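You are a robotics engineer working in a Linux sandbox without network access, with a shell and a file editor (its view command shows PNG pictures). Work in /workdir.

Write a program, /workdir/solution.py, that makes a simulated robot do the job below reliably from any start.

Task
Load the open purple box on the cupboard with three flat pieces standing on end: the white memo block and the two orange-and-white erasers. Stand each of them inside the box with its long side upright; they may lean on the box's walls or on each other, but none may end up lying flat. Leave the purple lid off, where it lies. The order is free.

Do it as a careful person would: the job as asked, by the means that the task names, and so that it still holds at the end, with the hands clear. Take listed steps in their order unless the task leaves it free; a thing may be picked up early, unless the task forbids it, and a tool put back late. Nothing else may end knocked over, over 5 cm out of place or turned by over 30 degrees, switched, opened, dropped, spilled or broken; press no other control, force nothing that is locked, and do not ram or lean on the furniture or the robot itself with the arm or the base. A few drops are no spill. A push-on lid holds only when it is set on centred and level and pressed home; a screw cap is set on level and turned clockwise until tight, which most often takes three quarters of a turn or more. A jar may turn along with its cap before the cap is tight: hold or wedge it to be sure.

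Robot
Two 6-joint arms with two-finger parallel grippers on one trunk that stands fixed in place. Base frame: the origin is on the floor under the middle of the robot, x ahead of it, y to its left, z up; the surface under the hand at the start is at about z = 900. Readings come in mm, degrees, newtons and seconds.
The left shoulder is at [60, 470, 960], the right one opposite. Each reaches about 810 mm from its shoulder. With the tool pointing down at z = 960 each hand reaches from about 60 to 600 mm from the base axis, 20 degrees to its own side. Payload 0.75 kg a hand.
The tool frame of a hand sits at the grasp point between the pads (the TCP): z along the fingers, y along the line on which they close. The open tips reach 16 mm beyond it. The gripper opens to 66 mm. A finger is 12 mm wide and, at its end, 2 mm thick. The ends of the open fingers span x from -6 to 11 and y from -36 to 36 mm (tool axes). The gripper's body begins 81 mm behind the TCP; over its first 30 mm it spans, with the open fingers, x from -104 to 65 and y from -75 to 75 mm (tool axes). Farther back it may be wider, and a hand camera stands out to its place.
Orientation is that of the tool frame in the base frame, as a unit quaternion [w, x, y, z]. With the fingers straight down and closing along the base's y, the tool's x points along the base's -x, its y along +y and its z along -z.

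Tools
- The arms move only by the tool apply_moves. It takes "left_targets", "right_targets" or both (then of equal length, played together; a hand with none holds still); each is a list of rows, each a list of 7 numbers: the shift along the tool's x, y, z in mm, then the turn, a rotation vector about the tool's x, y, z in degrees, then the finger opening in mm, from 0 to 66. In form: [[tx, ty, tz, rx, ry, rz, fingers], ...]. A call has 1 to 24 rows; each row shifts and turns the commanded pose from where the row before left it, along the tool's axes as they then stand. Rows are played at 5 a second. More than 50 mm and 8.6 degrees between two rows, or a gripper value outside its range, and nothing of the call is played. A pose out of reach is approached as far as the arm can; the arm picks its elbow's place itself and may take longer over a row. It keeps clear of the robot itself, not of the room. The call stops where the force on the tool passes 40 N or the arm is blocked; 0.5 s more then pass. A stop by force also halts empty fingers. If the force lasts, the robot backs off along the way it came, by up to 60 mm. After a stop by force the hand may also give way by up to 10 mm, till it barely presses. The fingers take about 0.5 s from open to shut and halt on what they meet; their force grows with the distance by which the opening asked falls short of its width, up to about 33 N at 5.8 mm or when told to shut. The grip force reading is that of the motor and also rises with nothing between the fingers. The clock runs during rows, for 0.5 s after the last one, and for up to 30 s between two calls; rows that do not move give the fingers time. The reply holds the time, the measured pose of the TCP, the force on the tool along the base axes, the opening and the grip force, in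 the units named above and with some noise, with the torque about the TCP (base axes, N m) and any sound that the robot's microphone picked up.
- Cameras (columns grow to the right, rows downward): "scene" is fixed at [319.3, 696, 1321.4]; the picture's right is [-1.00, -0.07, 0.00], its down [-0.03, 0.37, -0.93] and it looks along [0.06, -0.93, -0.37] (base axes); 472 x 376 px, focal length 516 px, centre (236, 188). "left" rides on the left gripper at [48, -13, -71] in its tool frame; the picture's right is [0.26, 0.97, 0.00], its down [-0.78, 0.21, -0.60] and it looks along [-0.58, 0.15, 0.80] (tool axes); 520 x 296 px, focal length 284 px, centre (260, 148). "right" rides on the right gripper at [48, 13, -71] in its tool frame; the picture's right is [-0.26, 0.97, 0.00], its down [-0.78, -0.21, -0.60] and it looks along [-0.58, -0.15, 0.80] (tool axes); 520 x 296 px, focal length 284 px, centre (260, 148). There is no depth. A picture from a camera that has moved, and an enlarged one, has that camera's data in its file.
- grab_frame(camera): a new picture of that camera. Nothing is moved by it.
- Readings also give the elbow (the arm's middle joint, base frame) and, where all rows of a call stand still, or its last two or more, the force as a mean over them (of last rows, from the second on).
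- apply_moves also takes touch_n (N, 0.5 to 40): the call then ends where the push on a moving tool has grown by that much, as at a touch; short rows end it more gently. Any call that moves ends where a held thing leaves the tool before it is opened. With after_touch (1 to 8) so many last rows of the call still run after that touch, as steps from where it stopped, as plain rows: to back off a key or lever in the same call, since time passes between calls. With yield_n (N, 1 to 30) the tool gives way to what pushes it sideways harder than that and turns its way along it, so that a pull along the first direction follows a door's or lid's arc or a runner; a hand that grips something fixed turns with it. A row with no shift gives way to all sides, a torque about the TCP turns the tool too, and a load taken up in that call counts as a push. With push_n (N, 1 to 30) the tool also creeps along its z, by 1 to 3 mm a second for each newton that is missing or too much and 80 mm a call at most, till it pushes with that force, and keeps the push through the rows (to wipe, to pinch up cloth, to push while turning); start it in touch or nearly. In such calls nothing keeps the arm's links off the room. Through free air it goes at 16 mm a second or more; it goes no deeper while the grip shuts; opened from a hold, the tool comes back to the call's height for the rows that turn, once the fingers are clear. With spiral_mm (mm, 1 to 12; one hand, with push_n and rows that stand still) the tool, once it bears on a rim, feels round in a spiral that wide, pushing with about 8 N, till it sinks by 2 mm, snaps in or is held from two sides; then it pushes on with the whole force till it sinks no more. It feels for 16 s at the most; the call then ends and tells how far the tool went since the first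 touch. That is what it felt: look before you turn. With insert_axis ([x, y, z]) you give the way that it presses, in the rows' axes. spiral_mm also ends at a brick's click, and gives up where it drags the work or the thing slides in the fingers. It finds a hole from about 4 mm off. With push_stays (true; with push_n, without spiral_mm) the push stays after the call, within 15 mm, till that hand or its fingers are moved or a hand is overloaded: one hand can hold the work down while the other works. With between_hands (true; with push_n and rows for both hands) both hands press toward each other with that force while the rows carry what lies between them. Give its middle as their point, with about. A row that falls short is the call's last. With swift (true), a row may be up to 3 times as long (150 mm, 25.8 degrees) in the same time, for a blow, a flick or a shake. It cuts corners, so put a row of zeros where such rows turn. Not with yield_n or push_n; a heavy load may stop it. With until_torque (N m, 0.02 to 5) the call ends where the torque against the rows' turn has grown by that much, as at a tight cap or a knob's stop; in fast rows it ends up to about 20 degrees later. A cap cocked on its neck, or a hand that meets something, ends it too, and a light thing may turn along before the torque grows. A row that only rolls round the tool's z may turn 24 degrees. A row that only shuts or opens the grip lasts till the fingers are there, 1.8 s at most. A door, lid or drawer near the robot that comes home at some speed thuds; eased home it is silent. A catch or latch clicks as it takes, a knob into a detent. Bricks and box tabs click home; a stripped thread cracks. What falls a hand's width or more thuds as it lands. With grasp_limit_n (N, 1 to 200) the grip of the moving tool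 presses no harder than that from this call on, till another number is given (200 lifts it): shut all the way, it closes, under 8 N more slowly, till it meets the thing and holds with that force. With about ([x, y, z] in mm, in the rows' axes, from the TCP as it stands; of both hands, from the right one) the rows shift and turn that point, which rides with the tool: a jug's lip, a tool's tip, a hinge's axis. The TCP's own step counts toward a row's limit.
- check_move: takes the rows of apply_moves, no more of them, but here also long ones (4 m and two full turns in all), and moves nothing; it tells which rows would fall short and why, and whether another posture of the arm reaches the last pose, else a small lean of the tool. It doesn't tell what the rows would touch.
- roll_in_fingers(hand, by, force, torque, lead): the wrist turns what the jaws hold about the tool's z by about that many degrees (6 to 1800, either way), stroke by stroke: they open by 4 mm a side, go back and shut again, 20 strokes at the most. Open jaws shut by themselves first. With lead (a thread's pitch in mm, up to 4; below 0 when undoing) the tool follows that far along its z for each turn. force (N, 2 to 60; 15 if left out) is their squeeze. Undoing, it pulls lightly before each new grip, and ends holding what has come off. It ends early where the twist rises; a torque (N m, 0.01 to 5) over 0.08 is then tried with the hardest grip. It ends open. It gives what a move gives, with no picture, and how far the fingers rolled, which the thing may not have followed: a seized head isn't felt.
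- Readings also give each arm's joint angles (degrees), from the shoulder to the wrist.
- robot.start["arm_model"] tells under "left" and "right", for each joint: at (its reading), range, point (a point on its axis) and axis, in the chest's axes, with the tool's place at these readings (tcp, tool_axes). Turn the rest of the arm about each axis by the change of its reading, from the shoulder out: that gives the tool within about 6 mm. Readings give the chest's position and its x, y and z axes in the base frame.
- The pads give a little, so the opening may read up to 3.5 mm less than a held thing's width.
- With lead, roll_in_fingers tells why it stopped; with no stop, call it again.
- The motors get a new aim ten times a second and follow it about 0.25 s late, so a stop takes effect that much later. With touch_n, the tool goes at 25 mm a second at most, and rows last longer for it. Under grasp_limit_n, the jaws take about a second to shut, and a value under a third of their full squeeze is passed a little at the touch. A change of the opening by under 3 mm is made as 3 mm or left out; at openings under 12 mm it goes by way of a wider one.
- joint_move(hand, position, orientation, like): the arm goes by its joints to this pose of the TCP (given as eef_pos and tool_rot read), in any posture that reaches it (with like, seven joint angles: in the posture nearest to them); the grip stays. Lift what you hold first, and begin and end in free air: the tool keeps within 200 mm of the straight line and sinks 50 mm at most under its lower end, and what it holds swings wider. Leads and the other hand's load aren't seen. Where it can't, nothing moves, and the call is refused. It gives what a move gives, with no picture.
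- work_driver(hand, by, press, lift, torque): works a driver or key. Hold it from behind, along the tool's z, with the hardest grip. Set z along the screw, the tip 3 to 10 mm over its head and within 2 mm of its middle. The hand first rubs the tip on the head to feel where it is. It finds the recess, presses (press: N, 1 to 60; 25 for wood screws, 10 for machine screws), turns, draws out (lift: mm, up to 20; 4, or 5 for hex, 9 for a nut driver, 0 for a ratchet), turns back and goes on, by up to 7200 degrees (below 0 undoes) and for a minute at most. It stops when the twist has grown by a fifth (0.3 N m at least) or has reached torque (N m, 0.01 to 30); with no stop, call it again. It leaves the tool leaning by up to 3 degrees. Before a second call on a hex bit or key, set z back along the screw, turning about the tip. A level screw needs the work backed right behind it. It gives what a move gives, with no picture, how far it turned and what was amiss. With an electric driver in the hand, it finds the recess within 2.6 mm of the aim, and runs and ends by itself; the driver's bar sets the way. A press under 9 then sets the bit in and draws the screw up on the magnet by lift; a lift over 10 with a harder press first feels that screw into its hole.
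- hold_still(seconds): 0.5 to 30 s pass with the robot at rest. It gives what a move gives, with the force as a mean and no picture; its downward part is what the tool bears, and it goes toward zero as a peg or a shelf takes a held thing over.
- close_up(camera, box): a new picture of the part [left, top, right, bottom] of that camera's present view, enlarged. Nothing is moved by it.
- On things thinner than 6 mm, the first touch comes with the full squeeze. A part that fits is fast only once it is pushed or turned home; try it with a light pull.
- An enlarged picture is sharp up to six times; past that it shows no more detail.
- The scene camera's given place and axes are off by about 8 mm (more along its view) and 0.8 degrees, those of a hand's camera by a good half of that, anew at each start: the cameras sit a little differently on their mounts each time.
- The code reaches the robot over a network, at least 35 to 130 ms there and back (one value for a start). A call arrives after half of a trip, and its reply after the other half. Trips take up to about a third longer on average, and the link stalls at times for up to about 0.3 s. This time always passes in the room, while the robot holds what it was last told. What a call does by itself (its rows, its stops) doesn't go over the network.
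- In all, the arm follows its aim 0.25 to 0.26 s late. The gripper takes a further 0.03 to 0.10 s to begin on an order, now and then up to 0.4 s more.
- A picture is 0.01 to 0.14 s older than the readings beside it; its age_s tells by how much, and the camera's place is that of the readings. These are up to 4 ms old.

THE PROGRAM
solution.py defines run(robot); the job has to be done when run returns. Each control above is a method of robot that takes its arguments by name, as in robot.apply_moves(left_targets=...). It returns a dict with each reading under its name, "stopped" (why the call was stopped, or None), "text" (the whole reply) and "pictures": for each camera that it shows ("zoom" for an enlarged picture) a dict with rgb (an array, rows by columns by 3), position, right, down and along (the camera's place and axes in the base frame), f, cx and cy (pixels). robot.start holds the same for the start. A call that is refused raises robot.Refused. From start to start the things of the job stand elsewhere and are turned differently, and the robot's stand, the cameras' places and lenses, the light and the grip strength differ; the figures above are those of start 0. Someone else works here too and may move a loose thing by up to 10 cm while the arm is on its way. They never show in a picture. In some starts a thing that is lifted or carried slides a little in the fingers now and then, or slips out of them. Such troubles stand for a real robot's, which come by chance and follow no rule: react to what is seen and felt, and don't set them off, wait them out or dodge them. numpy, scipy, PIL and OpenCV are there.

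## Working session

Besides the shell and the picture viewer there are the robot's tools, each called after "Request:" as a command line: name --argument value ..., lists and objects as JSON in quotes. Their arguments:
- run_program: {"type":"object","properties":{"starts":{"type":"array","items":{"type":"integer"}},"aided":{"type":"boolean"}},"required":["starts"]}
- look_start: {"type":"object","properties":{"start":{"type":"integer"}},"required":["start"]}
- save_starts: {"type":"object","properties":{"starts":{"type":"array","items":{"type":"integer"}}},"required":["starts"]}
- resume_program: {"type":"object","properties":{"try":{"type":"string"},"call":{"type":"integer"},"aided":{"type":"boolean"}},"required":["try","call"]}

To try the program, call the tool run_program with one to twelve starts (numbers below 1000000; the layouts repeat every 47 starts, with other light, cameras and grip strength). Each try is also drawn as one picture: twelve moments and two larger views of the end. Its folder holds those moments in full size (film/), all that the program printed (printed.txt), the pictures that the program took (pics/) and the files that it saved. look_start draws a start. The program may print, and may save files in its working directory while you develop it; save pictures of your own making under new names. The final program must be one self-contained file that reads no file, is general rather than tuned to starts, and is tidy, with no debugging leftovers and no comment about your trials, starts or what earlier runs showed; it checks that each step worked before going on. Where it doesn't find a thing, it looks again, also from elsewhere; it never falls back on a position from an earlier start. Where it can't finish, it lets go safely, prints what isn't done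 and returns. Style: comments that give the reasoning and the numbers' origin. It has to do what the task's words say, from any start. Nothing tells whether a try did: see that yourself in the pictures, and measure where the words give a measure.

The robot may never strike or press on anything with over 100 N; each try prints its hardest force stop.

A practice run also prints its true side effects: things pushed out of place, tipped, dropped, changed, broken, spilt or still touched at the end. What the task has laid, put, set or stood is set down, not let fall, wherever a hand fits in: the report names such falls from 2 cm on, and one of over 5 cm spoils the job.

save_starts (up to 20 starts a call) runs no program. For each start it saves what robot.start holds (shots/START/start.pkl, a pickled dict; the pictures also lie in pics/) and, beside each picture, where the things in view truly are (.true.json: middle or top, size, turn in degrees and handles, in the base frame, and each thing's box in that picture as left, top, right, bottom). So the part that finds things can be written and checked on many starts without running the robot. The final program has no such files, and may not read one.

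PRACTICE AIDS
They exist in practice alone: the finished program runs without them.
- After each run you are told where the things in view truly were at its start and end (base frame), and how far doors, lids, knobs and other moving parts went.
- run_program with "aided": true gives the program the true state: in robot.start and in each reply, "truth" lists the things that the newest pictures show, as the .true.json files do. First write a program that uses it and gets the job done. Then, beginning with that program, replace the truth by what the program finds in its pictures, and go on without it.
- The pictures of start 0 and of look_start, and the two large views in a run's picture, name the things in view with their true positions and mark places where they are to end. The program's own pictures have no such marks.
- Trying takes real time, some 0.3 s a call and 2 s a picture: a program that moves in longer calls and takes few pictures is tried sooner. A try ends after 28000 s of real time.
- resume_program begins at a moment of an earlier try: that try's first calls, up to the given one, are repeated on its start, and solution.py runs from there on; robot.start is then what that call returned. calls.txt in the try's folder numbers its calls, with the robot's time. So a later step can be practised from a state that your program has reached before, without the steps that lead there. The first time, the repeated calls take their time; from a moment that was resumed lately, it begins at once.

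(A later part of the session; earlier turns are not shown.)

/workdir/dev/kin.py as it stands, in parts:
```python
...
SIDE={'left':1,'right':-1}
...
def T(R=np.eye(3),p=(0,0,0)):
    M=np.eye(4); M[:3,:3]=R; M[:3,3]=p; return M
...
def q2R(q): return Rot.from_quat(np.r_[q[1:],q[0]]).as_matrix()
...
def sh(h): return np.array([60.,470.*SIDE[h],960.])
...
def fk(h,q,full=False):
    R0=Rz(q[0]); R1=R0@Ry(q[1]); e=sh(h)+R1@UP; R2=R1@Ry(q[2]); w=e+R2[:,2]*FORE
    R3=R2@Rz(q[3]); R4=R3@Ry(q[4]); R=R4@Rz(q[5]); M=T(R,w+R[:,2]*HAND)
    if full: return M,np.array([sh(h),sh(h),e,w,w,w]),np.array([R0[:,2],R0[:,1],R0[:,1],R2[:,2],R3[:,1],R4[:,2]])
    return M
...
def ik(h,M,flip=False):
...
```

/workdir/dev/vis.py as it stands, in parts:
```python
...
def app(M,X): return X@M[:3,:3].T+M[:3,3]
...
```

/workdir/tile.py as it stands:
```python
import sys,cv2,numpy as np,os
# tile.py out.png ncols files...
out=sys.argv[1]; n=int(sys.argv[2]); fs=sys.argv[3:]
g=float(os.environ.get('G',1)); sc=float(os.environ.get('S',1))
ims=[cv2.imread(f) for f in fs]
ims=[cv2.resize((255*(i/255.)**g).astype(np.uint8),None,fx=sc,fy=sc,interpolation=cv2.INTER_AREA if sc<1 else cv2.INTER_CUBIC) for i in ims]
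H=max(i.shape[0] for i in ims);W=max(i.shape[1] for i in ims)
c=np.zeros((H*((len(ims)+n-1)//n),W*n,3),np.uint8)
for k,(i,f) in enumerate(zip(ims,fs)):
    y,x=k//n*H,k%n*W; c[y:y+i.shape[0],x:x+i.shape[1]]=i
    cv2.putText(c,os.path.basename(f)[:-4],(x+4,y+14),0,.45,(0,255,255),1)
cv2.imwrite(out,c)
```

```bash
cd /workdir/dev && cat > fr.py <<'E'
from vis import *
np.set_printoptions(linewidth=200,suppress=True)
def grav(h,q):
    M,P,A=fk(h,q,True); e=P[2]; w=P[3]; f=(w-e)/300
    ms=[(.8,sh(h)+(e-sh(h))*.7,1),(.32,e+f*100,2),(.41,e+f*250,3),(.12,w+M[:3,2]*47,4),(.42,app(M,np.array([-34,0,-106.])),5),(.17,app(M,np.array([0,0,-45.])),5)]
    t=np.zeros(6)
    for m,c,l in ms:
        for j in range(l+1): t[j]+=np.cross((c-P[j])/1000,[0,0,-9.81*m])@A[j]
    return t
rec=pickle.load(open('../runs/005_start0/rec.pkl','rb'))
pq=None
for tag,qc,qm,F,t in rec[:62]:
    if qc is None or qm is None: continue
    print(tag[:16].ljust(16),np.round(qm-qc,2),'dq',np.round(qm-pq,2) if pq is not None else '', np.round(grav('left',qm)[1:5],1)); pq=qm
E
python3 fr.py
```

```text
near jm          [-0.2   1.89 -0.15 -0.27  0.53 -0.25] dq  [ 4.9  3.6 -0.3  0.3]
near(0, 0, -6)   [-0.23  1.58 -0.17 -0.26  0.59 -0.06] dq [-0.03  0.07  0.73  0.74 -0.89 -0.77] [ 4.9  3.6 -0.3  0.3]
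near(0, 0, -6)   [-0.15  1.12 -0.26 -0.41  0.54  0.24] dq [ 0.08 -0.06  0.65  0.63 -0.99 -0.7 ] [ 4.9  3.6 -0.3  0.3]
near(0, 0, -6)   [-0.12  0.67 -0.19 -0.36  0.39  0.18] dq [ 0.03 -0.02  0.79  0.86 -1.08 -1.1 ] [ 4.9  3.6 -0.3  0.3]
near(0, 0, -6)   [-0.12  0.25 -0.22 -0.44  0.48  0.26] dq [-0.    0.02  0.67  0.78 -0.84 -1.01] [ 4.9  3.6 -0.3  0.3]
near(0, 0, -6)   [-0.18  0.15 -0.12 -0.27  0.47  0.1 ] dq [-0.06  0.36  0.77  1.07 -0.92 -1.3 ] [ 4.9  3.6 -0.3  0.3]
near(0, 0, -6)   [-0.1   0.12 -0.1  -0.51  0.47  0.34] dq [ 0.08  0.47  0.67  0.72 -0.91 -0.94] [ 4.9  3.5 -0.3  0.3]
near(0, 0, 6)    [-0.14  0.6   0.58  0.07 -0.02 -0.39] dq [-0.03 -0.01  0.03 -0.38  0.42  0.45] [ 4.9  3.5 -0.3  0.3]
near(0, 0, 6)    [-0.14  1.11  0.92  0.19 -0.12 -0.6 ] dq [-0.    0.04 -0.34 -0.79  0.82  0.93] [ 4.9  3.5 -0.3  0.3]
near(0, 0, 6)    [-0.15  1.59  0.74  0.1   0.04 -0.44] dq [-0.02  0.04 -0.87 -0.95  1.08  1.24] [ 4.9  3.5 -0.3  0.3]
near(0, 0, 6)    [-0.19  1.93  0.78  0.24 -0.05 -0.45] dq [-0.03 -0.08 -0.68 -0.67  0.84  1.03] [ 4.9  3.6 -0.3  0.3]
near(0, 0, 6)    [-0.16  1.93  0.9   0.18 -0.09 -0.54] dq [ 0.02 -0.4  -0.62 -0.82  0.9   0.91] [ 4.9  3.6 -0.3  0.3]
near(0, 0, 6)    [-0.16  1.92  0.85  0.29 -0.09 -0.59] dq [ 0.   -0.39 -0.8  -0.63  0.95  0.92] [ 4.9  3.6 -0.3  0.3]
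near(0, 0, -6)   [-0.18  1.53  0.03 -0.12  0.53 -0.14] dq [-0.02 -0.01 -0.07  0.32 -0.33 -0.52] [ 4.9  3.6 -0.3  0.3]
near(0, 0, -6)   [-0.17  1.09 -0.26 -0.3   0.69  0.08] dq [ 0.02 -0.03  0.45  0.59 -0.78 -0.77] [ 4.9  3.6 -0.3  0.3]
near(0, 0, -6)   [-0.15  0.67 -0.12 -0.19  0.49 -0.06] dq [ 0.02 -0.    0.85  0.92 -1.13 -1.19] [ 4.9  3.6 -0.3  0.3]
near(0, 0, -6)   [-0.15  0.25 -0.13 -0.29  0.53  0.13] dq [-0.01  0.02  0.68  0.75 -0.88 -0.9 ] [ 4.9  3.6 -0.3  0.3]
near(0, 0, -6)   [-0.19  0.1  -0.04 -0.14  0.59 -0.1 ] dq [-0.03  0.32  0.76  1.06 -0.86 -1.36] [ 4.9  3.6 -0.3  0.3]
near(0, 0, -6)   [-0.1   0.04  0.09 -0.24  0.34  0.09] dq [ 0.09  0.44  0.79  0.85 -1.15 -1.  ] [ 4.9  3.5 -0.3  0.3]
near(-5, 4, 0)   [ 0.17  1.1  -0.   -0.17  0.27  0.05] dq [-0.02 -0.01  1.24  0.46 -0.11 -0.68] [ 4.9  3.5 -0.3  0.3]
near(-5, 4, 0)   [ 0.15  2.07 -0.07 -0.11  0.28 -0.12] dq [-0.33 -0.1   1.24  0.43 -0.01 -0.8 ] [ 4.8  3.4 -0.3  0.2]
near(-5, 4, 0)   [ 0.04  1.94 -0.09 -0.04  0.3  -0.22] dq [-0.42 -1.2   1.28  0.43  0.02 -0.72] [ 4.7  3.4 -0.3  0.2]
near(-5, 4, 0)   [ 0.12  1.76  0.1   0.03  0.11 -0.26] dq [-0.25 -1.25  1.47  0.43 -0.16 -0.65] [ 4.6  3.4 -0.3  0.2]
near(5, -4, 0)   [-0.2   0.68  0.87  0.17  0.12 -0.58] dq [ 0.01 -0.01 -0.5  -0.21 -0.01  0.29] [ 4.6  3.5 -0.3  0.2]
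near(5, -4, 0)   [-0.21  0.28  0.47 -0.11  0.33 -0.14] dq [ 0.31  0.67 -1.7  -0.64  0.2   1.07] [ 4.7  3.5 -0.3  0.3]
near(5, -4, 0)   [-0.29  0.24  0.59  0.01  0.3  -0.33] dq [ 0.22  1.04 -1.2  -0.25 -0.    0.44] [ 4.8  3.5 -0.3  0.3]
near(5, -4, 0)   [-0.28  0.2   0.76  0.14  0.2  -0.47] dq [ 0.3   1.03 -1.16 -0.27 -0.06  0.5 ] [ 4.9  3.5 -0.3  0.3]
near hold        [-0.27  0.24  0.64  0.22  0.09 -0.51] dq [ 0.02  0.03 -0.12  0.08 -0.11 -0.04] [ 4.9  3.5 -0.3  0.3]
near hold        [-0.26  0.32  0.47  0.12  0.22 -0.51] dq [ 0.01  0.08 -0.18 -0.1   0.13  0.  ] [ 4.9  3.5 -0.3  0.3]
mid jm           [-0.12  0.33  0.92 -0.01 -0.18 -0.58] dq [  6.31  19.96 -34.25   4.1    8.22 180.14] [ 7.   3.7 -0.3  0.2]
mid(0, 0, -6)    [-0.13  0.4   0.06 -0.06  0.57 -0.02] dq [-0.    0.3  -0.07  0.68  0.   -0.45] [ 7.   3.7 -0.3  0.2]
mid(0, 0, -6)    [-0.11  0.41 -0.06  0.06  0.34 -0.12] dq [ 0.02  0.28  0.64  0.87 -0.98 -1.13] [ 7.   3.7 -0.3  0.2]
mid(0, 0, -6)    [-0.1   0.41  0.06  0.11  0.2  -0.36] dq [ 0.01  0.27  0.85  0.83 -0.86 -1.29] [ 7.   3.6 -0.3  0.2]
mid(0, 0, -6)    [-0.16  0.5  -0.18  0.13  0.54 -0.25] dq [-0.06  0.39  0.47  0.82 -0.38 -0.96] [ 7.1  3.6 -0.3  0.2]
mid(0, 0, -6)    [-0.12  0.41 -0.07  0.06  0.4  -0.23] dq [ 0.04  0.23  0.79  0.75 -0.83 -1.07] [ 7.1  3.6 -0.3  0.2]
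mid(0, 0, -6)    [-0.11  0.38 -0.02  0.22  0.34 -0.35] dq [ 0.01  0.32  0.7   1.01 -0.74 -1.24] [ 7.1  3.6 -0.3  0.2]
mid(0, 0, 6)     [-0.07  0.67  0.75  0.5  -0.36 -0.59] dq [ 0.04 -0.05  0.11 -0.57 -0.02  0.87] [ 7.1  3.6 -0.3  0.2]
mid(0, 0, 6)     [-0.1   1.11  0.61  0.39 -0.   -0.51] dq [-0.03  0.11 -0.81 -0.93  1.05  1.18] [ 7.1  3.6 -0.3  0.2]
mid(0, 0, 6)     [-0.1   1.38  0.75  0.23 -0.1  -0.45] dq [ 0.   -0.03 -0.57 -0.96  0.61  1.13] [ 7.1  3.6 -0.3  0.2]
mid(0, 0, 6)     [-0.06  1.65  0.62 -0.11 -0.21 -0.03] dq [ 0.04 -0.02 -0.87 -1.12  0.62  1.46] [ 7.1  3.6 -0.3  0.2]
mid(0, 0, 6)     [-0.06  1.84  0.73 -0.12 -0.25 -0.13] dq [ 0.   -0.07 -0.65 -0.75  0.7   0.93] [ 7.1  3.6 -0.3  0.2]
mid(0, 0, 6)     [-0.07  2.16  0.58 -0.06 -0.1  -0.19] dq [-0.02  0.08 -0.94 -0.67  0.9   0.96] [ 7.1  3.6 -0.3  0.2]
mid(0, 0, -6)    [-0.04  1.93 -0.09 -0.57  0.48  0.37] dq [ 0.03  0.01  0.12  0.22 -0.18 -0.45] [ 7.1  3.6 -0.3  0.2]
mid(0, 0, -6)    [-0.02  1.55  0.02 -0.41  0.23  0.19] dq [ 0.02 -0.12  0.87  0.91 -0.99 -1.21] [ 7.1  3.6 -0.3  0.2]
mid(0, 0, -6)    [-0.    1.27  0.13 -0.29  0.2   0.05] dq [ 0.01  0.    0.84  0.89 -0.75 -1.19] [ 7.1  3.6 -0.3  0.2]
mid(0, 0, -6)    [ 0.01  0.98  0.18 -0.3   0.24  0.04] dq [ 0.01  0.01  0.76  0.78 -0.67 -1.08] [ 7.1  3.6 -0.3  0.2]
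mid(0, 0, -6)    [-0.03  0.67 -0.07 -0.13  0.25 -0.16] dq [-0.03  0.01  0.43  1.   -0.69 -1.3 ] [ 7.1  3.6 -0.3  0.2]
mid(0, 0, -6)    [-0.05  0.37  0.14 -0.06  0.29 -0.18] dq [-0.02  0.03  0.86  0.92 -0.63 -1.13] [ 7.1  3.6 -0.3  0.2]
mid(-5, 4, 0)    [ 0.11  1.64 -0.3  -0.35  0.29  0.15] dq [ 0.03  0.09  1.46  0.4  -0.39 -0.63] [ 7.   3.6 -0.3  0.2]
mid(-5, 4, 0)    [ 0.2   2.55 -0.04 -0.17  0.22 -0.14] dq [-0.05 -0.25  2.1   0.86 -0.42 -1.22] [ 7.   3.5 -0.3  0.1]
mid(-5, 4, 0)    [ 0.11  2.5  -0.02 -0.01  0.27 -0.31] dq [-0.23 -1.2   1.83  0.83 -0.29 -1.09] [ 6.8  3.5 -0.3  0.1]
mid(-5, 4, 0)    [ 0.13  2.48  0.03 -0.    0.24 -0.32] dq [-0.12 -1.16  1.82  0.66 -0.34 -0.91] [ 6.7  3.5 -0.3  0.1]
mid(5, -4, 0)    [ 0.03  1.14  1.14  0.17 -0.25 -0.4 ] dq [ 0.04 -0.21 -0.66 -0.49 -0.18  0.82] [ 6.7  3.5 -0.3  0.1]
mid(5, -4, 0)    [-0.15  0.14  1.19  0.19 -0.33 -0.59] dq [-0.04  0.15 -1.76 -0.65  0.26  0.74] [ 6.8  3.5 -0.3  0.2]
mid(5, -4, 0)    [-0.18  0.13  1.33  0.32 -0.4  -0.77] dq [ 0.11  1.16 -1.7  -0.55  0.28  0.76] [ 6.9  3.6 -0.3  0.2]
mid(5, -4, 0)    [-0.08  0.3   0.97  0.06 -0.38 -0.3 ] dq [ 0.23  1.35 -2.26 -0.95  0.41  1.42] [ 7.   3.6 -0.3  0.2]
mid hold         [-0.04  0.39  0.74 -0.04 -0.28 -0.23] dq [ 0.04  0.09 -0.23 -0.1   0.11  0.07] [ 7.1  3.6 -0.3  0.2]
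mid hold         [-0.04  0.5   0.52 -0.05 -0.06 -0.23] dq [-0.    0.11 -0.22 -0.01  0.22  0.  ] [ 7.1  3.6 -0.3  0.2]
far jm           [-0.12  0.48  0.84 -0.13 -0.   -0.15] dq [  8.21  21.25 -40.84 -22.9    2.12  36.14] [ 8.9  3.9 -0.2  0.4]
far(0, 0, -6)    [-0.14  0.75 -0.5  -0.42  0.73  0.25] dq [-0.02  0.18 -0.04  0.27 -0.38 -0.37] [ 8.9  3.9 -0.2  0.4]
far(0, 0, -6)    [-0.12  0.78 -0.51 -0.32  0.67  0.34] dq [ 0.02 -0.01  1.21  0.7  -1.12 -0.68] [ 8.9  3.9 -0.2  0.4]
far(0, 0, -6)    [-0.13  0.68  0.06 -0.15  0.22  0.18] dq [-0.01 -0.09  1.7   0.77 -1.47 -0.94] [ 8.9  3.9 -0.2  0.4]
```

```bash
cd /workdir/dev && cat > fr2.py <<'E'
from vis import *
np.set_printoptions(linewidth=200,suppress=True)
exec(open('fr.py').read().split('rec=')[0])
for run in ['004_start0','004_start11','004_start13']:
    L=pickle.load(open(f'../runs/{run}/log.pkl','rb'))
    for h in SIDE:
        rows=[];pq=None
        for l in L:
            if l['cam']!=h or l['zoom'] is not None or l['tag']=='fingers': continue
            st=l['state']; qm=ik(h,T(q2R(np.array(st[h+'_tool_rot'])),st[h+'_eef_pos'])); qc=ik(h,l['cmd'][h])
            if qm is None or qc is None: continue
            if pq is not None: rows.append(np.r_[qm-qc,qm-pq,grav(h,qm)])
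            pq=qm
        R=np.array(rows); out=''
        for j in range(6):
            k=np.abs(R[:,6+j])>3; s=np.sign(R[k,6+j]); g=R[k,12+j]; A=np.c_[g,-s] if j in(0,3,4,5) else np.c_[g,-s,-s*np.abs(g)]
            c=np.linalg.lstsq(A,R[k,j],rcond=None)[0]; out+=f' j{j} {np.round(c,2)} ({np.std(A@c-R[k,j]):.2f})'
        print(run[4:],h,len(R),out)
print(np.round(R,2))
E
python3 fr2.py
```

```text
start0 left 25  j0 [0.   0.17] (0.08) j1 [0.2  0.42 0.1 ] (0.08) j2 [0.11 0.2  0.06] (0.14) j3 [0.56 0.13] (0.22) j4 [0.14 0.2 ] (0.16) j5 [1.63 0.23] (0.17)
start0 right 25  j0 [0.   0.15] (0.08) j1 [0.19 0.59 0.08] (0.13) j2 [ 0.12  1.83 -0.39] (0.20) j3 [0.66 0.09] (0.20) j4 [0.16 0.18] (0.22) j5 [-2.72  0.19] (0.21)
start11 left 25  j0 [0.   0.12] (0.06) j1 [0.2  0.58 0.09] (0.13) j2 [ 0.11 -0.38  0.22] (0.26) j3 [0.69 0.04] (0.26) j4 [0.1  0.23] (0.20) j5 [8.5  0.14] (0.16)
start11 right 25  j0 [0.   0.13] (0.05) j1 [0.2  0.75 0.05] (0.13) j2 [ 0.08  2.05 -0.47] (0.24) j3 [0.63 0.21] (0.16) j4 [0.39 0.24] (0.24) j5 [-11.83   0.25] (0.12)
start13 left 25  j0 [0.   0.16] (0.06) j1 [0.21 0.07 0.15] (0.14) j2 [ 0.1  -0.69  0.31] (0.29) j3 [0.43 0.11] (0.19) j4 [0.28 0.27] (0.23) j5 [2.13 0.1 ] (0.20)
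start13 right 25  j0 [0.   0.16] (0.09) j1 [0.21 0.69 0.08] (0.13) j2 [ 0.13  1.22 -0.22] (0.20) j3 [0.61 0.2 ] (0.14) j4 [0.   0.28] (0.19) j5 [-16.54   0.26] (0.23)
[[ -0.24   2.42  -0.03   0.55   0.31  -0.36   1.92 -15.59  18.38 -11.02  -8.41   7.6    0.     5.97   3.78   0.25   0.27   0.  ]
 [ -0.14   1.68   0.18  -0.03  -0.3    0.17  17.78 -20.51  19.32   6.72  14.3    2.24   0.     3.75   3.65   0.26   0.2    0.  ]
 [ -0.14  -0.04   0.86   0.2   -0.39   0.05   7.13   1.71  -0.63  -9.43   8.49  17.83   0.     3.85   3.58   0.36   0.11   0.  ]
 [  0.16   0.16   0.69   0.53   0.46   0.08 -18.16  19.85 -18.71 -11.94 -13.64   0.47   0.     6.01   3.72   0.37   0.13   0.  ]
 [  0.19   0.59   0.85  -0.46  -0.3   -0.08 -25.37  -0.81  -2.61  77.05  10.04  67.95   0.     6.     3.79  -0.24   0.39   0.  ]
 [ -0.24   0.19   0.91   0.3    0.17  -0.56   5.54   4.77  -3.93  -7.57  -3.68  16.34   0.     6.49   3.82  -0.13   0.45   0.  ]
 [ -0.21   0.18   0.87   0.22  -0.33  -0.22   3.44   4.26 -13.46  -7.12  14.9   12.22   0.     6.87   3.81  -0.05   0.4    0.  ]
 [ -0.26   0.46   0.43   0.38  -0.03  -0.45   0.96  12.04 -28.62  -1.48  25.99   1.89   0.     7.64   3.57  -0.04   0.3    0.  ]
 [ -0.28   2.3    0.02   0.3    0.31  -0.68   2.11 -23.18  48.79  -2.24 -40.79   6.58   0.     5.84   3.83   0.     0.46  -0.  ]
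 [ -0.25   0.1    0.98   0.29  -0.34  -0.5    2.93   9.26 -20.73  -3.69  18.03   9.85   0.     6.69   3.8    0.07   0.39  -0.  ]
 [ -0.24   1.06   0.13   0.01  -0.32  -0.06  10.82   0.48   3.29   4.07  19.4    4.02   0.     6.47   3.53   0.04   0.13  -0.  ]
 [  0.07   0.4    0.58   0.35   0.34  -0.14  -2.26  13.42 -15.06 -20.69 -18.87  32.12   0.     7.8    3.74   0.32   0.31  -0.  ]
 [ -0.     2.33   0.07  -0.23  -0.19  -0.21  17.21 -19.01  17.13  10.35  17.86  12.37   0.     5.93   3.52   0.24   0.12  -0.01]
 [  0.07  -0.02   1.41   0.46  -0.12  -0.03 -10.64  30.9  -40.49 -16.74   0.32   2.33   0.     8.42   3.53   0.42   0.22  -0.  ]
 [ -0.24   2.38  -0.22   0.15   0.4   -0.39  17.49 -31.77  50.63   5.47  -9.51  13.74   0.     5.8    3.48   0.37   0.07  -0.01]
 [  0.24   0.22   0.69  -0.1   -0.12  -0.41  -4.55   9.79 -24.77   8.61  16.95   2.46   0.     6.65   3.42   0.29   0.05  -0.  ]
 [ -0.19   2.3    0.07   0.44   0.1   -0.07   6.37  -2.04  14.42 -10.29 -10.12   8.32   0.     6.46   3.41   0.4   -0.    -0.01]
 [  0.13   0.37  -0.05  -0.4    0.41  -0.38 -63.4    4.02   3.09  89.53 -31.68   8.34   0.     7.07   3.66  -0.46   0.04   0.  ]
 [ -0.29   1.62   0.02   0.15   0.48  -0.52  11.96 -44.72  53.37   0.05 -20.13   4.6    0.     2.58   3.63  -0.3    0.07  -0.  ]
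 [  0.09   0.24   0.81  -0.08   0.32  -0.45  -1.72  36.53 -37.84  -2.67  -6.34   5.96   0.     6.37   3.71  -0.25   0.14  -0.  ]
 [  0.13   0.13   1.09   0.14  -0.41  -0.67  -0.12   6.78  -7.89  -4.55   5.     1.96   0.     6.97   3.69  -0.27   0.15  -0.  ]
 [ -0.     1.85  -0.08  -0.29   0.2    0.07   9.82 -32.11  35.75 -10.47  -1.39   9.89   0.     3.68   3.57  -0.22   0.19  -0.  ]
 [  0.25   0.7    1.01   0.13  -0.64  -0.09  -2.19  -0.08  -4.23  -3.05   7.07   0.74   0.     3.72   3.62  -0.25   0.2   -0.  ]
 [  0.15   0.3    0.93  -0.54   0.22   0.17  -3.5   54.99 -75.26  -2.85   6.35  12.71   0.     8.83   3.86  -0.3    0.35  -0.  ]
 [ -0.02   2.29   0.44  -0.04  -0.12  -0.08  11.18   0.68   3.69  -6.75  -6.15   7.6    0.     8.89   3.88  -0.23   0.38  -0.  ]]
```

```bash
cd /workdir/dev && cat > t1.py <<'E'
from vis import *
ims=[]
for run in ['004_start0','004_start13']:
    L=pickle.load(open(f'../runs/{run}/log.pkl','rb'))
    z=[l for l in L if l['zoom'] is not None and isinstance(l['tag'],dict) and l['tag']['name']=='eraser']
    print(len(z))
    ims+=[(255*(l['pic']['rgb'][:,:,::-1]/255)**.8).astype(np.uint8) for l in z[::2][:6]]
cv2.imwrite('../pics/t.png',np.vstack([np.hstack(ims[i:i+3]) for i in range(0,len(ims)//3*3,3)]))
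E
python3 t1.py; cd ..; G=0.7 S=1 python3 tile.py pics/m1.png 3 shots/4/pics/000_{scene,left,right}.png shots/9/pics/000_{scene,left,right}.png shots/16/pics/000_{scene,left,right}.png
```

```text
16
17Traceback (most recent call last):
  File "/workdir/dev/t1.py", line 8, in <module>
    cv2.imwrite('../pics/t.png',np.vstack([np.hstack(ims[i:i+3]) for i in range(0,len(ims)//3*3,3)]))
                                           ~~~~~~~~~^^^^^^^^^^^^
    return _nx.concatenate(arrs, 1, dtype=dtype, casting=casting)
           ~~~~~~~~~~~~~~~^^^^^^^^^^^^^^^^^^^^^^^^^^^^^^^^^^^^^^^
ValueError: all the input array dimensions except for the concatenation axis must match exactly, but along dimension 0, the array at index 0 has size 376 and the array at index 1 has size 296
```

View /workdir/pics/t.png

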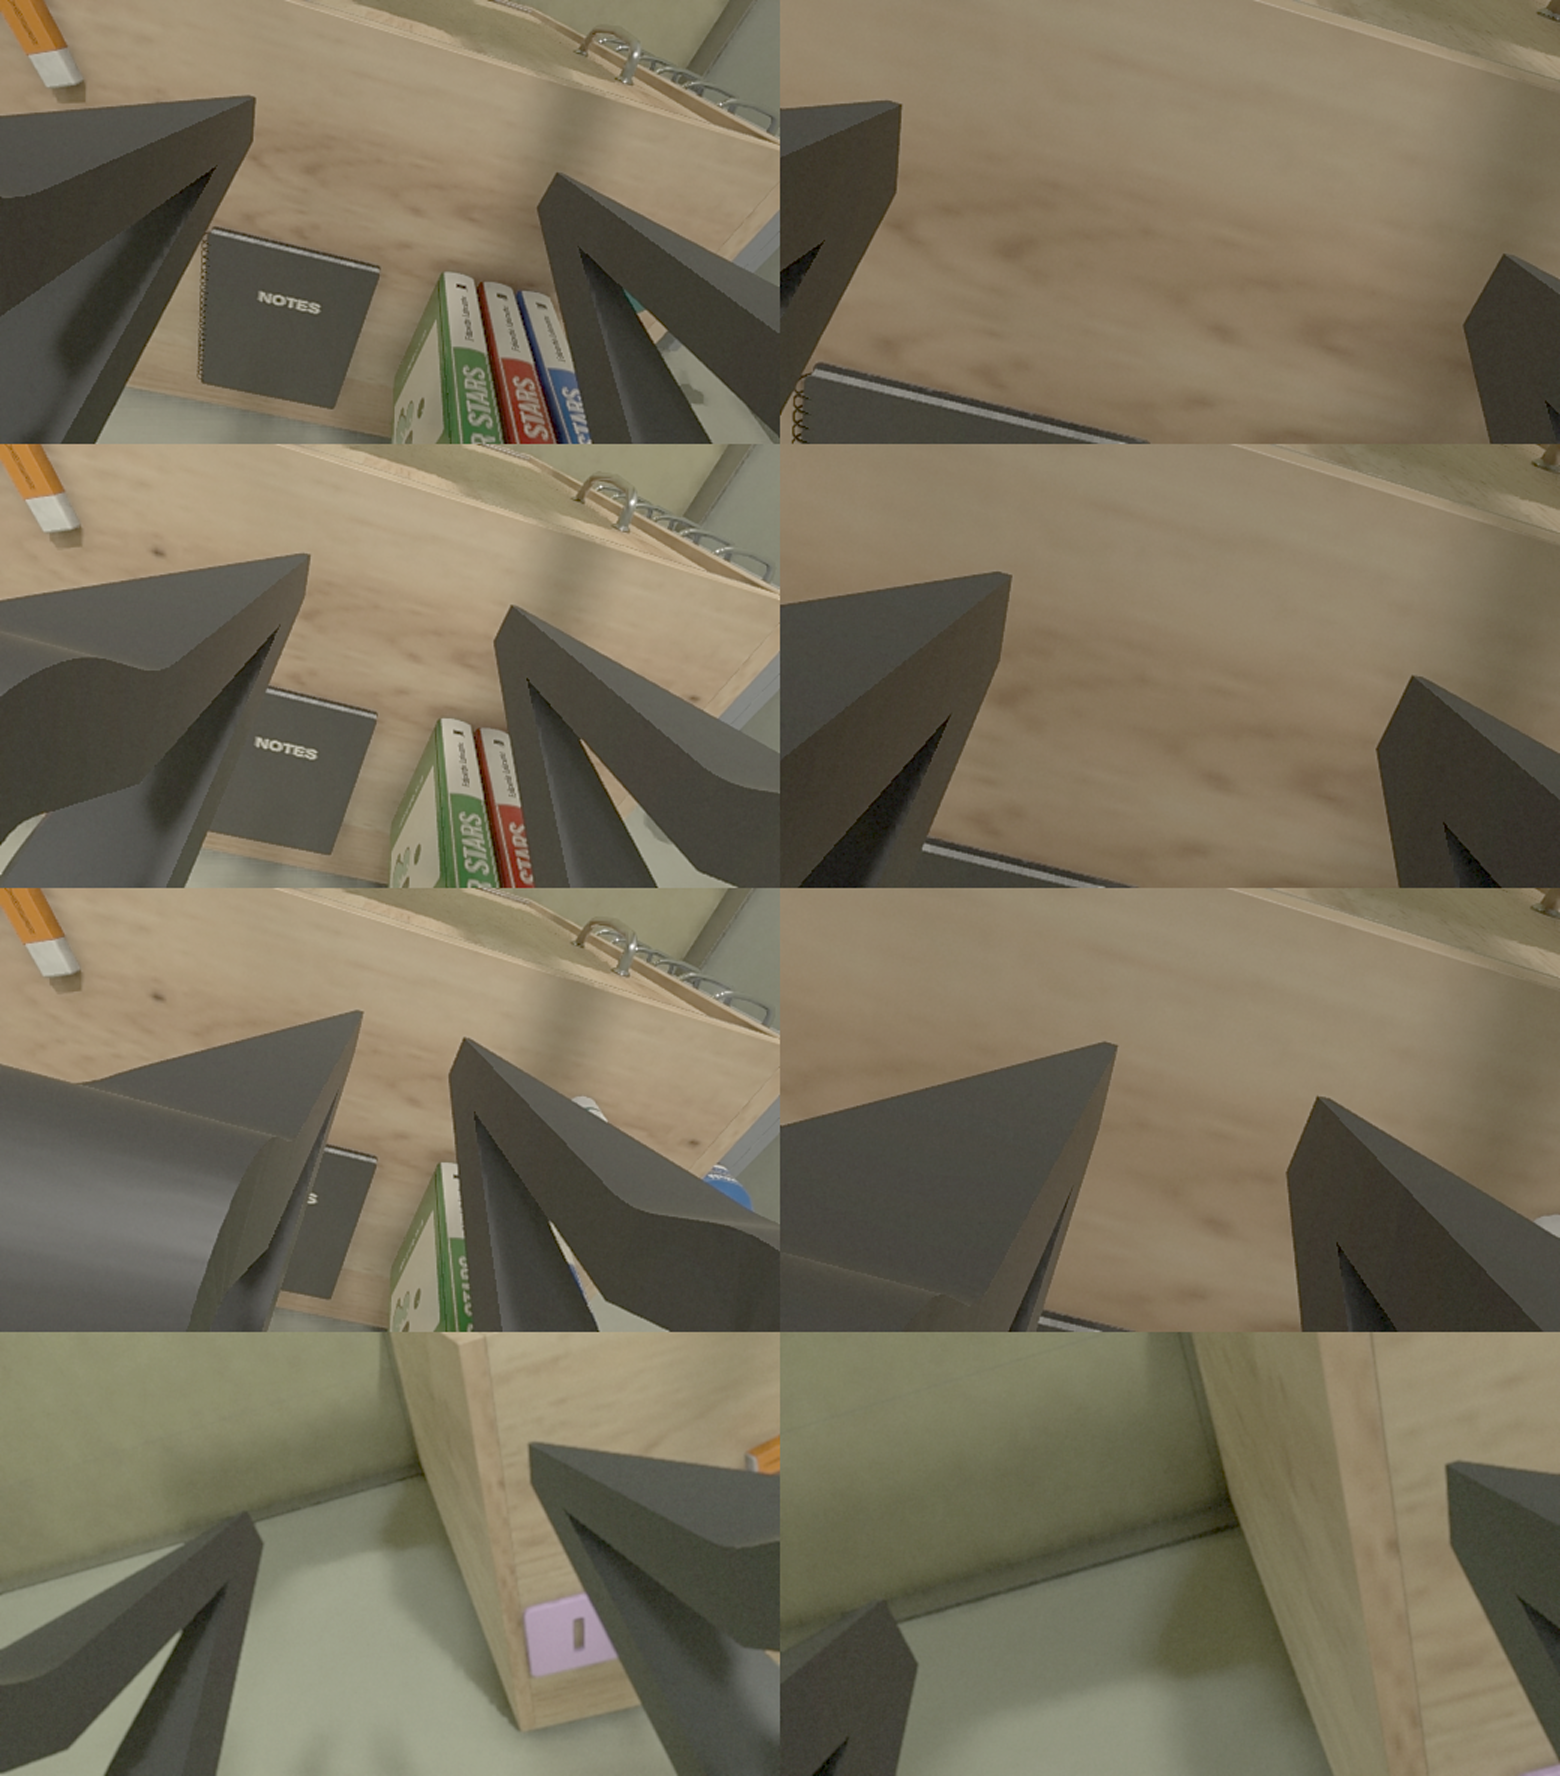

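View /workdir/pics/m1.png

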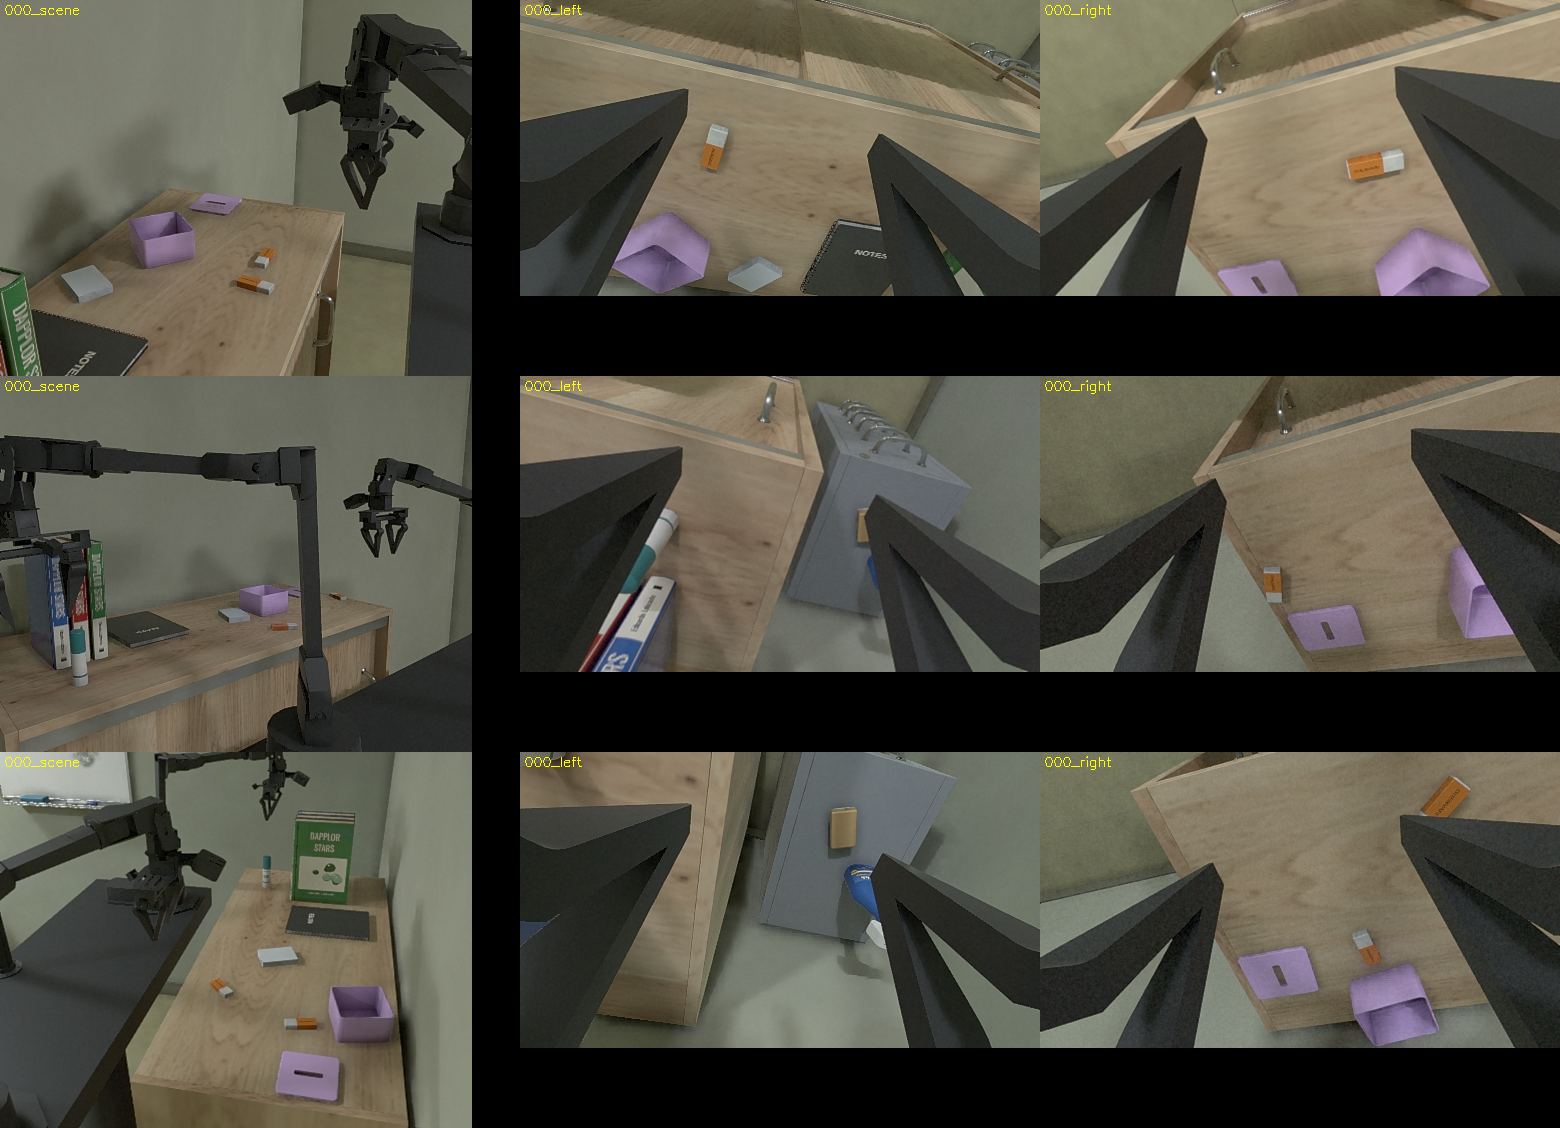

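```bash
cd /workdir/dev && sed -i "s/if l\['zoom'\] is not None and/if l['zoom'] is not None and l['cam']!='scene' and/" t1.py && python3 t1.py; python3 - <<'E'
import pickle
d=pickle.load(open('/workdir/shots/4/start.pkl','rb'))
for k,v in d.items():
    if k=='pictures':
        print({a:b for a,b in v['left'].items() if a!='rgb'})
    elif k!='text': print(k,v)
E
```

```text
14
15
stopped None
time_s 0.0
left_eef_pos [267.2, 114.1, 1121.3]
left_tool_rot [-0.003, 0.0, 1.0, 0.005]
left_ft_force [-1.3, 0.6, -0.1]
left_moment [-0.03, 0.0, 0.02]
left_opening 65.9
left_finger_force 0.0
left_joint angles [59.8, 13.0, 0.0, 61.2, 0.0, 106.4, 59.8]
left_elbow [123.0, 362.0, 1239.2]
right_eef_pos [281.5, -70.0, 1089.1]
right_tool_rot [-0.003, 0.0, 1.0, -0.006]
right_ft_force [-0.3, -1.4, -1.0]
right_moment [0.03, -0.04, 0.01]
right_opening 65.9
right_finger_force 0.0
right_joint angles [61.1, 22.4, 0.0, 53.3, 0.0, 105.1, 61.0]
right_elbow [142.0, -322.0, 1214.9]
chest position [0.1, -0.1, 959.9]
chest axes [[1.0, 0.0, 0.0], [0.0, 1.0, 0.0], [0.0, 0.0, 1.0]]
{'position': array([ 219.5,  100.8, 1192.4]), 'right': array([-0.2557,  0.9667,  0.01  ]), 'down': array([0.7783, 0.1997, 0.5954]), 'along': array([ 0.5735,  0.1601, -0.8034]), 'f': 283.8, 'cx': 260.0, 'cy': 148.0, 'age_s': 0.039}
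arm_model {'left': {'at': [59.82, 12.96, 0.0, 61.23, 0.0, 106.44, 59.77], 'range': [[-175.0, 175.0], [-104.0, 70.0], [0.0, 0.0], [2.0, 178.0], [-175.0, 175.0], [-105.0, 126.0], [-175.0, 175.0]], 'point': [[60.0, 470.0, -48.0], [60.0, 470.0, 0.0], [60.0, 470.0, 0.0], [123.0, 361.7, 279.0], [219.8, 195.3, 333.5], [268.1, 112.1, 360.7], [267.6, 113.2, 256.0]], 'axis': [[0.0, 0.0, -1.0], [0.8644, 0.5028, 0.0], [0.0, 0.0, 0.0], [0.8644, 0.5028, 0.0], [-0.4837, 0.8317, -0.2724], [0.8644, 0.5028, 0.0001], [0.0055, -0.0096, 0.9999]], 'slides': [False, False, False, False, False, False, False], 'tcp': [267.1, 114.1, 161.0], 'tool_axes': [[-1.0, 0.0, 0.0047], [0.0001, 1.0, 0.0096], [-0.0047, 0.0096, -0.9999]]}, 'right': {'at': [61.05, 22.4, 0.0, 53.29, -0.04, 105.13, 60.99], 'range': [[-175.0, 175.0], [-104.0, 70.0], [0.0, 0.0], [2.0, 178.0], [-175.0, 175.0], [-105.0, 126.0], [-175.0, 175.0]], 'point': [[60.0, -470.0, -48.1], [60.0, -470.0, 0.0], [60.0, -470.0, 0.0], [142.0, -321.8, 254.7], [235.8, -152.2, 304.1], [282.7, -67.4, 328.9], [282.0, -68.8, 224.1]], 'axis': [[0.0, 0.0, 1.0], [-0.8751, 0.484, 0.0], [0.0, 0.0, 0.0], [-0.8751, 0.484, 0.0], [0.469, 0.8479, 0.2473], [-0.875, 0.4842, -0.0007], [-0.0063, -0.0127, -0.9999]], 'slides': [False, False, False, False, False, False, False], 'tcp': [281.5, -70.0, 129.1], 'tool_axes': [[-1.0, 0.0, 0.0055], [-0.0001, 0.9999, -0.0127], [-0.0055, -0.0127, -0.9999]]}}
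```

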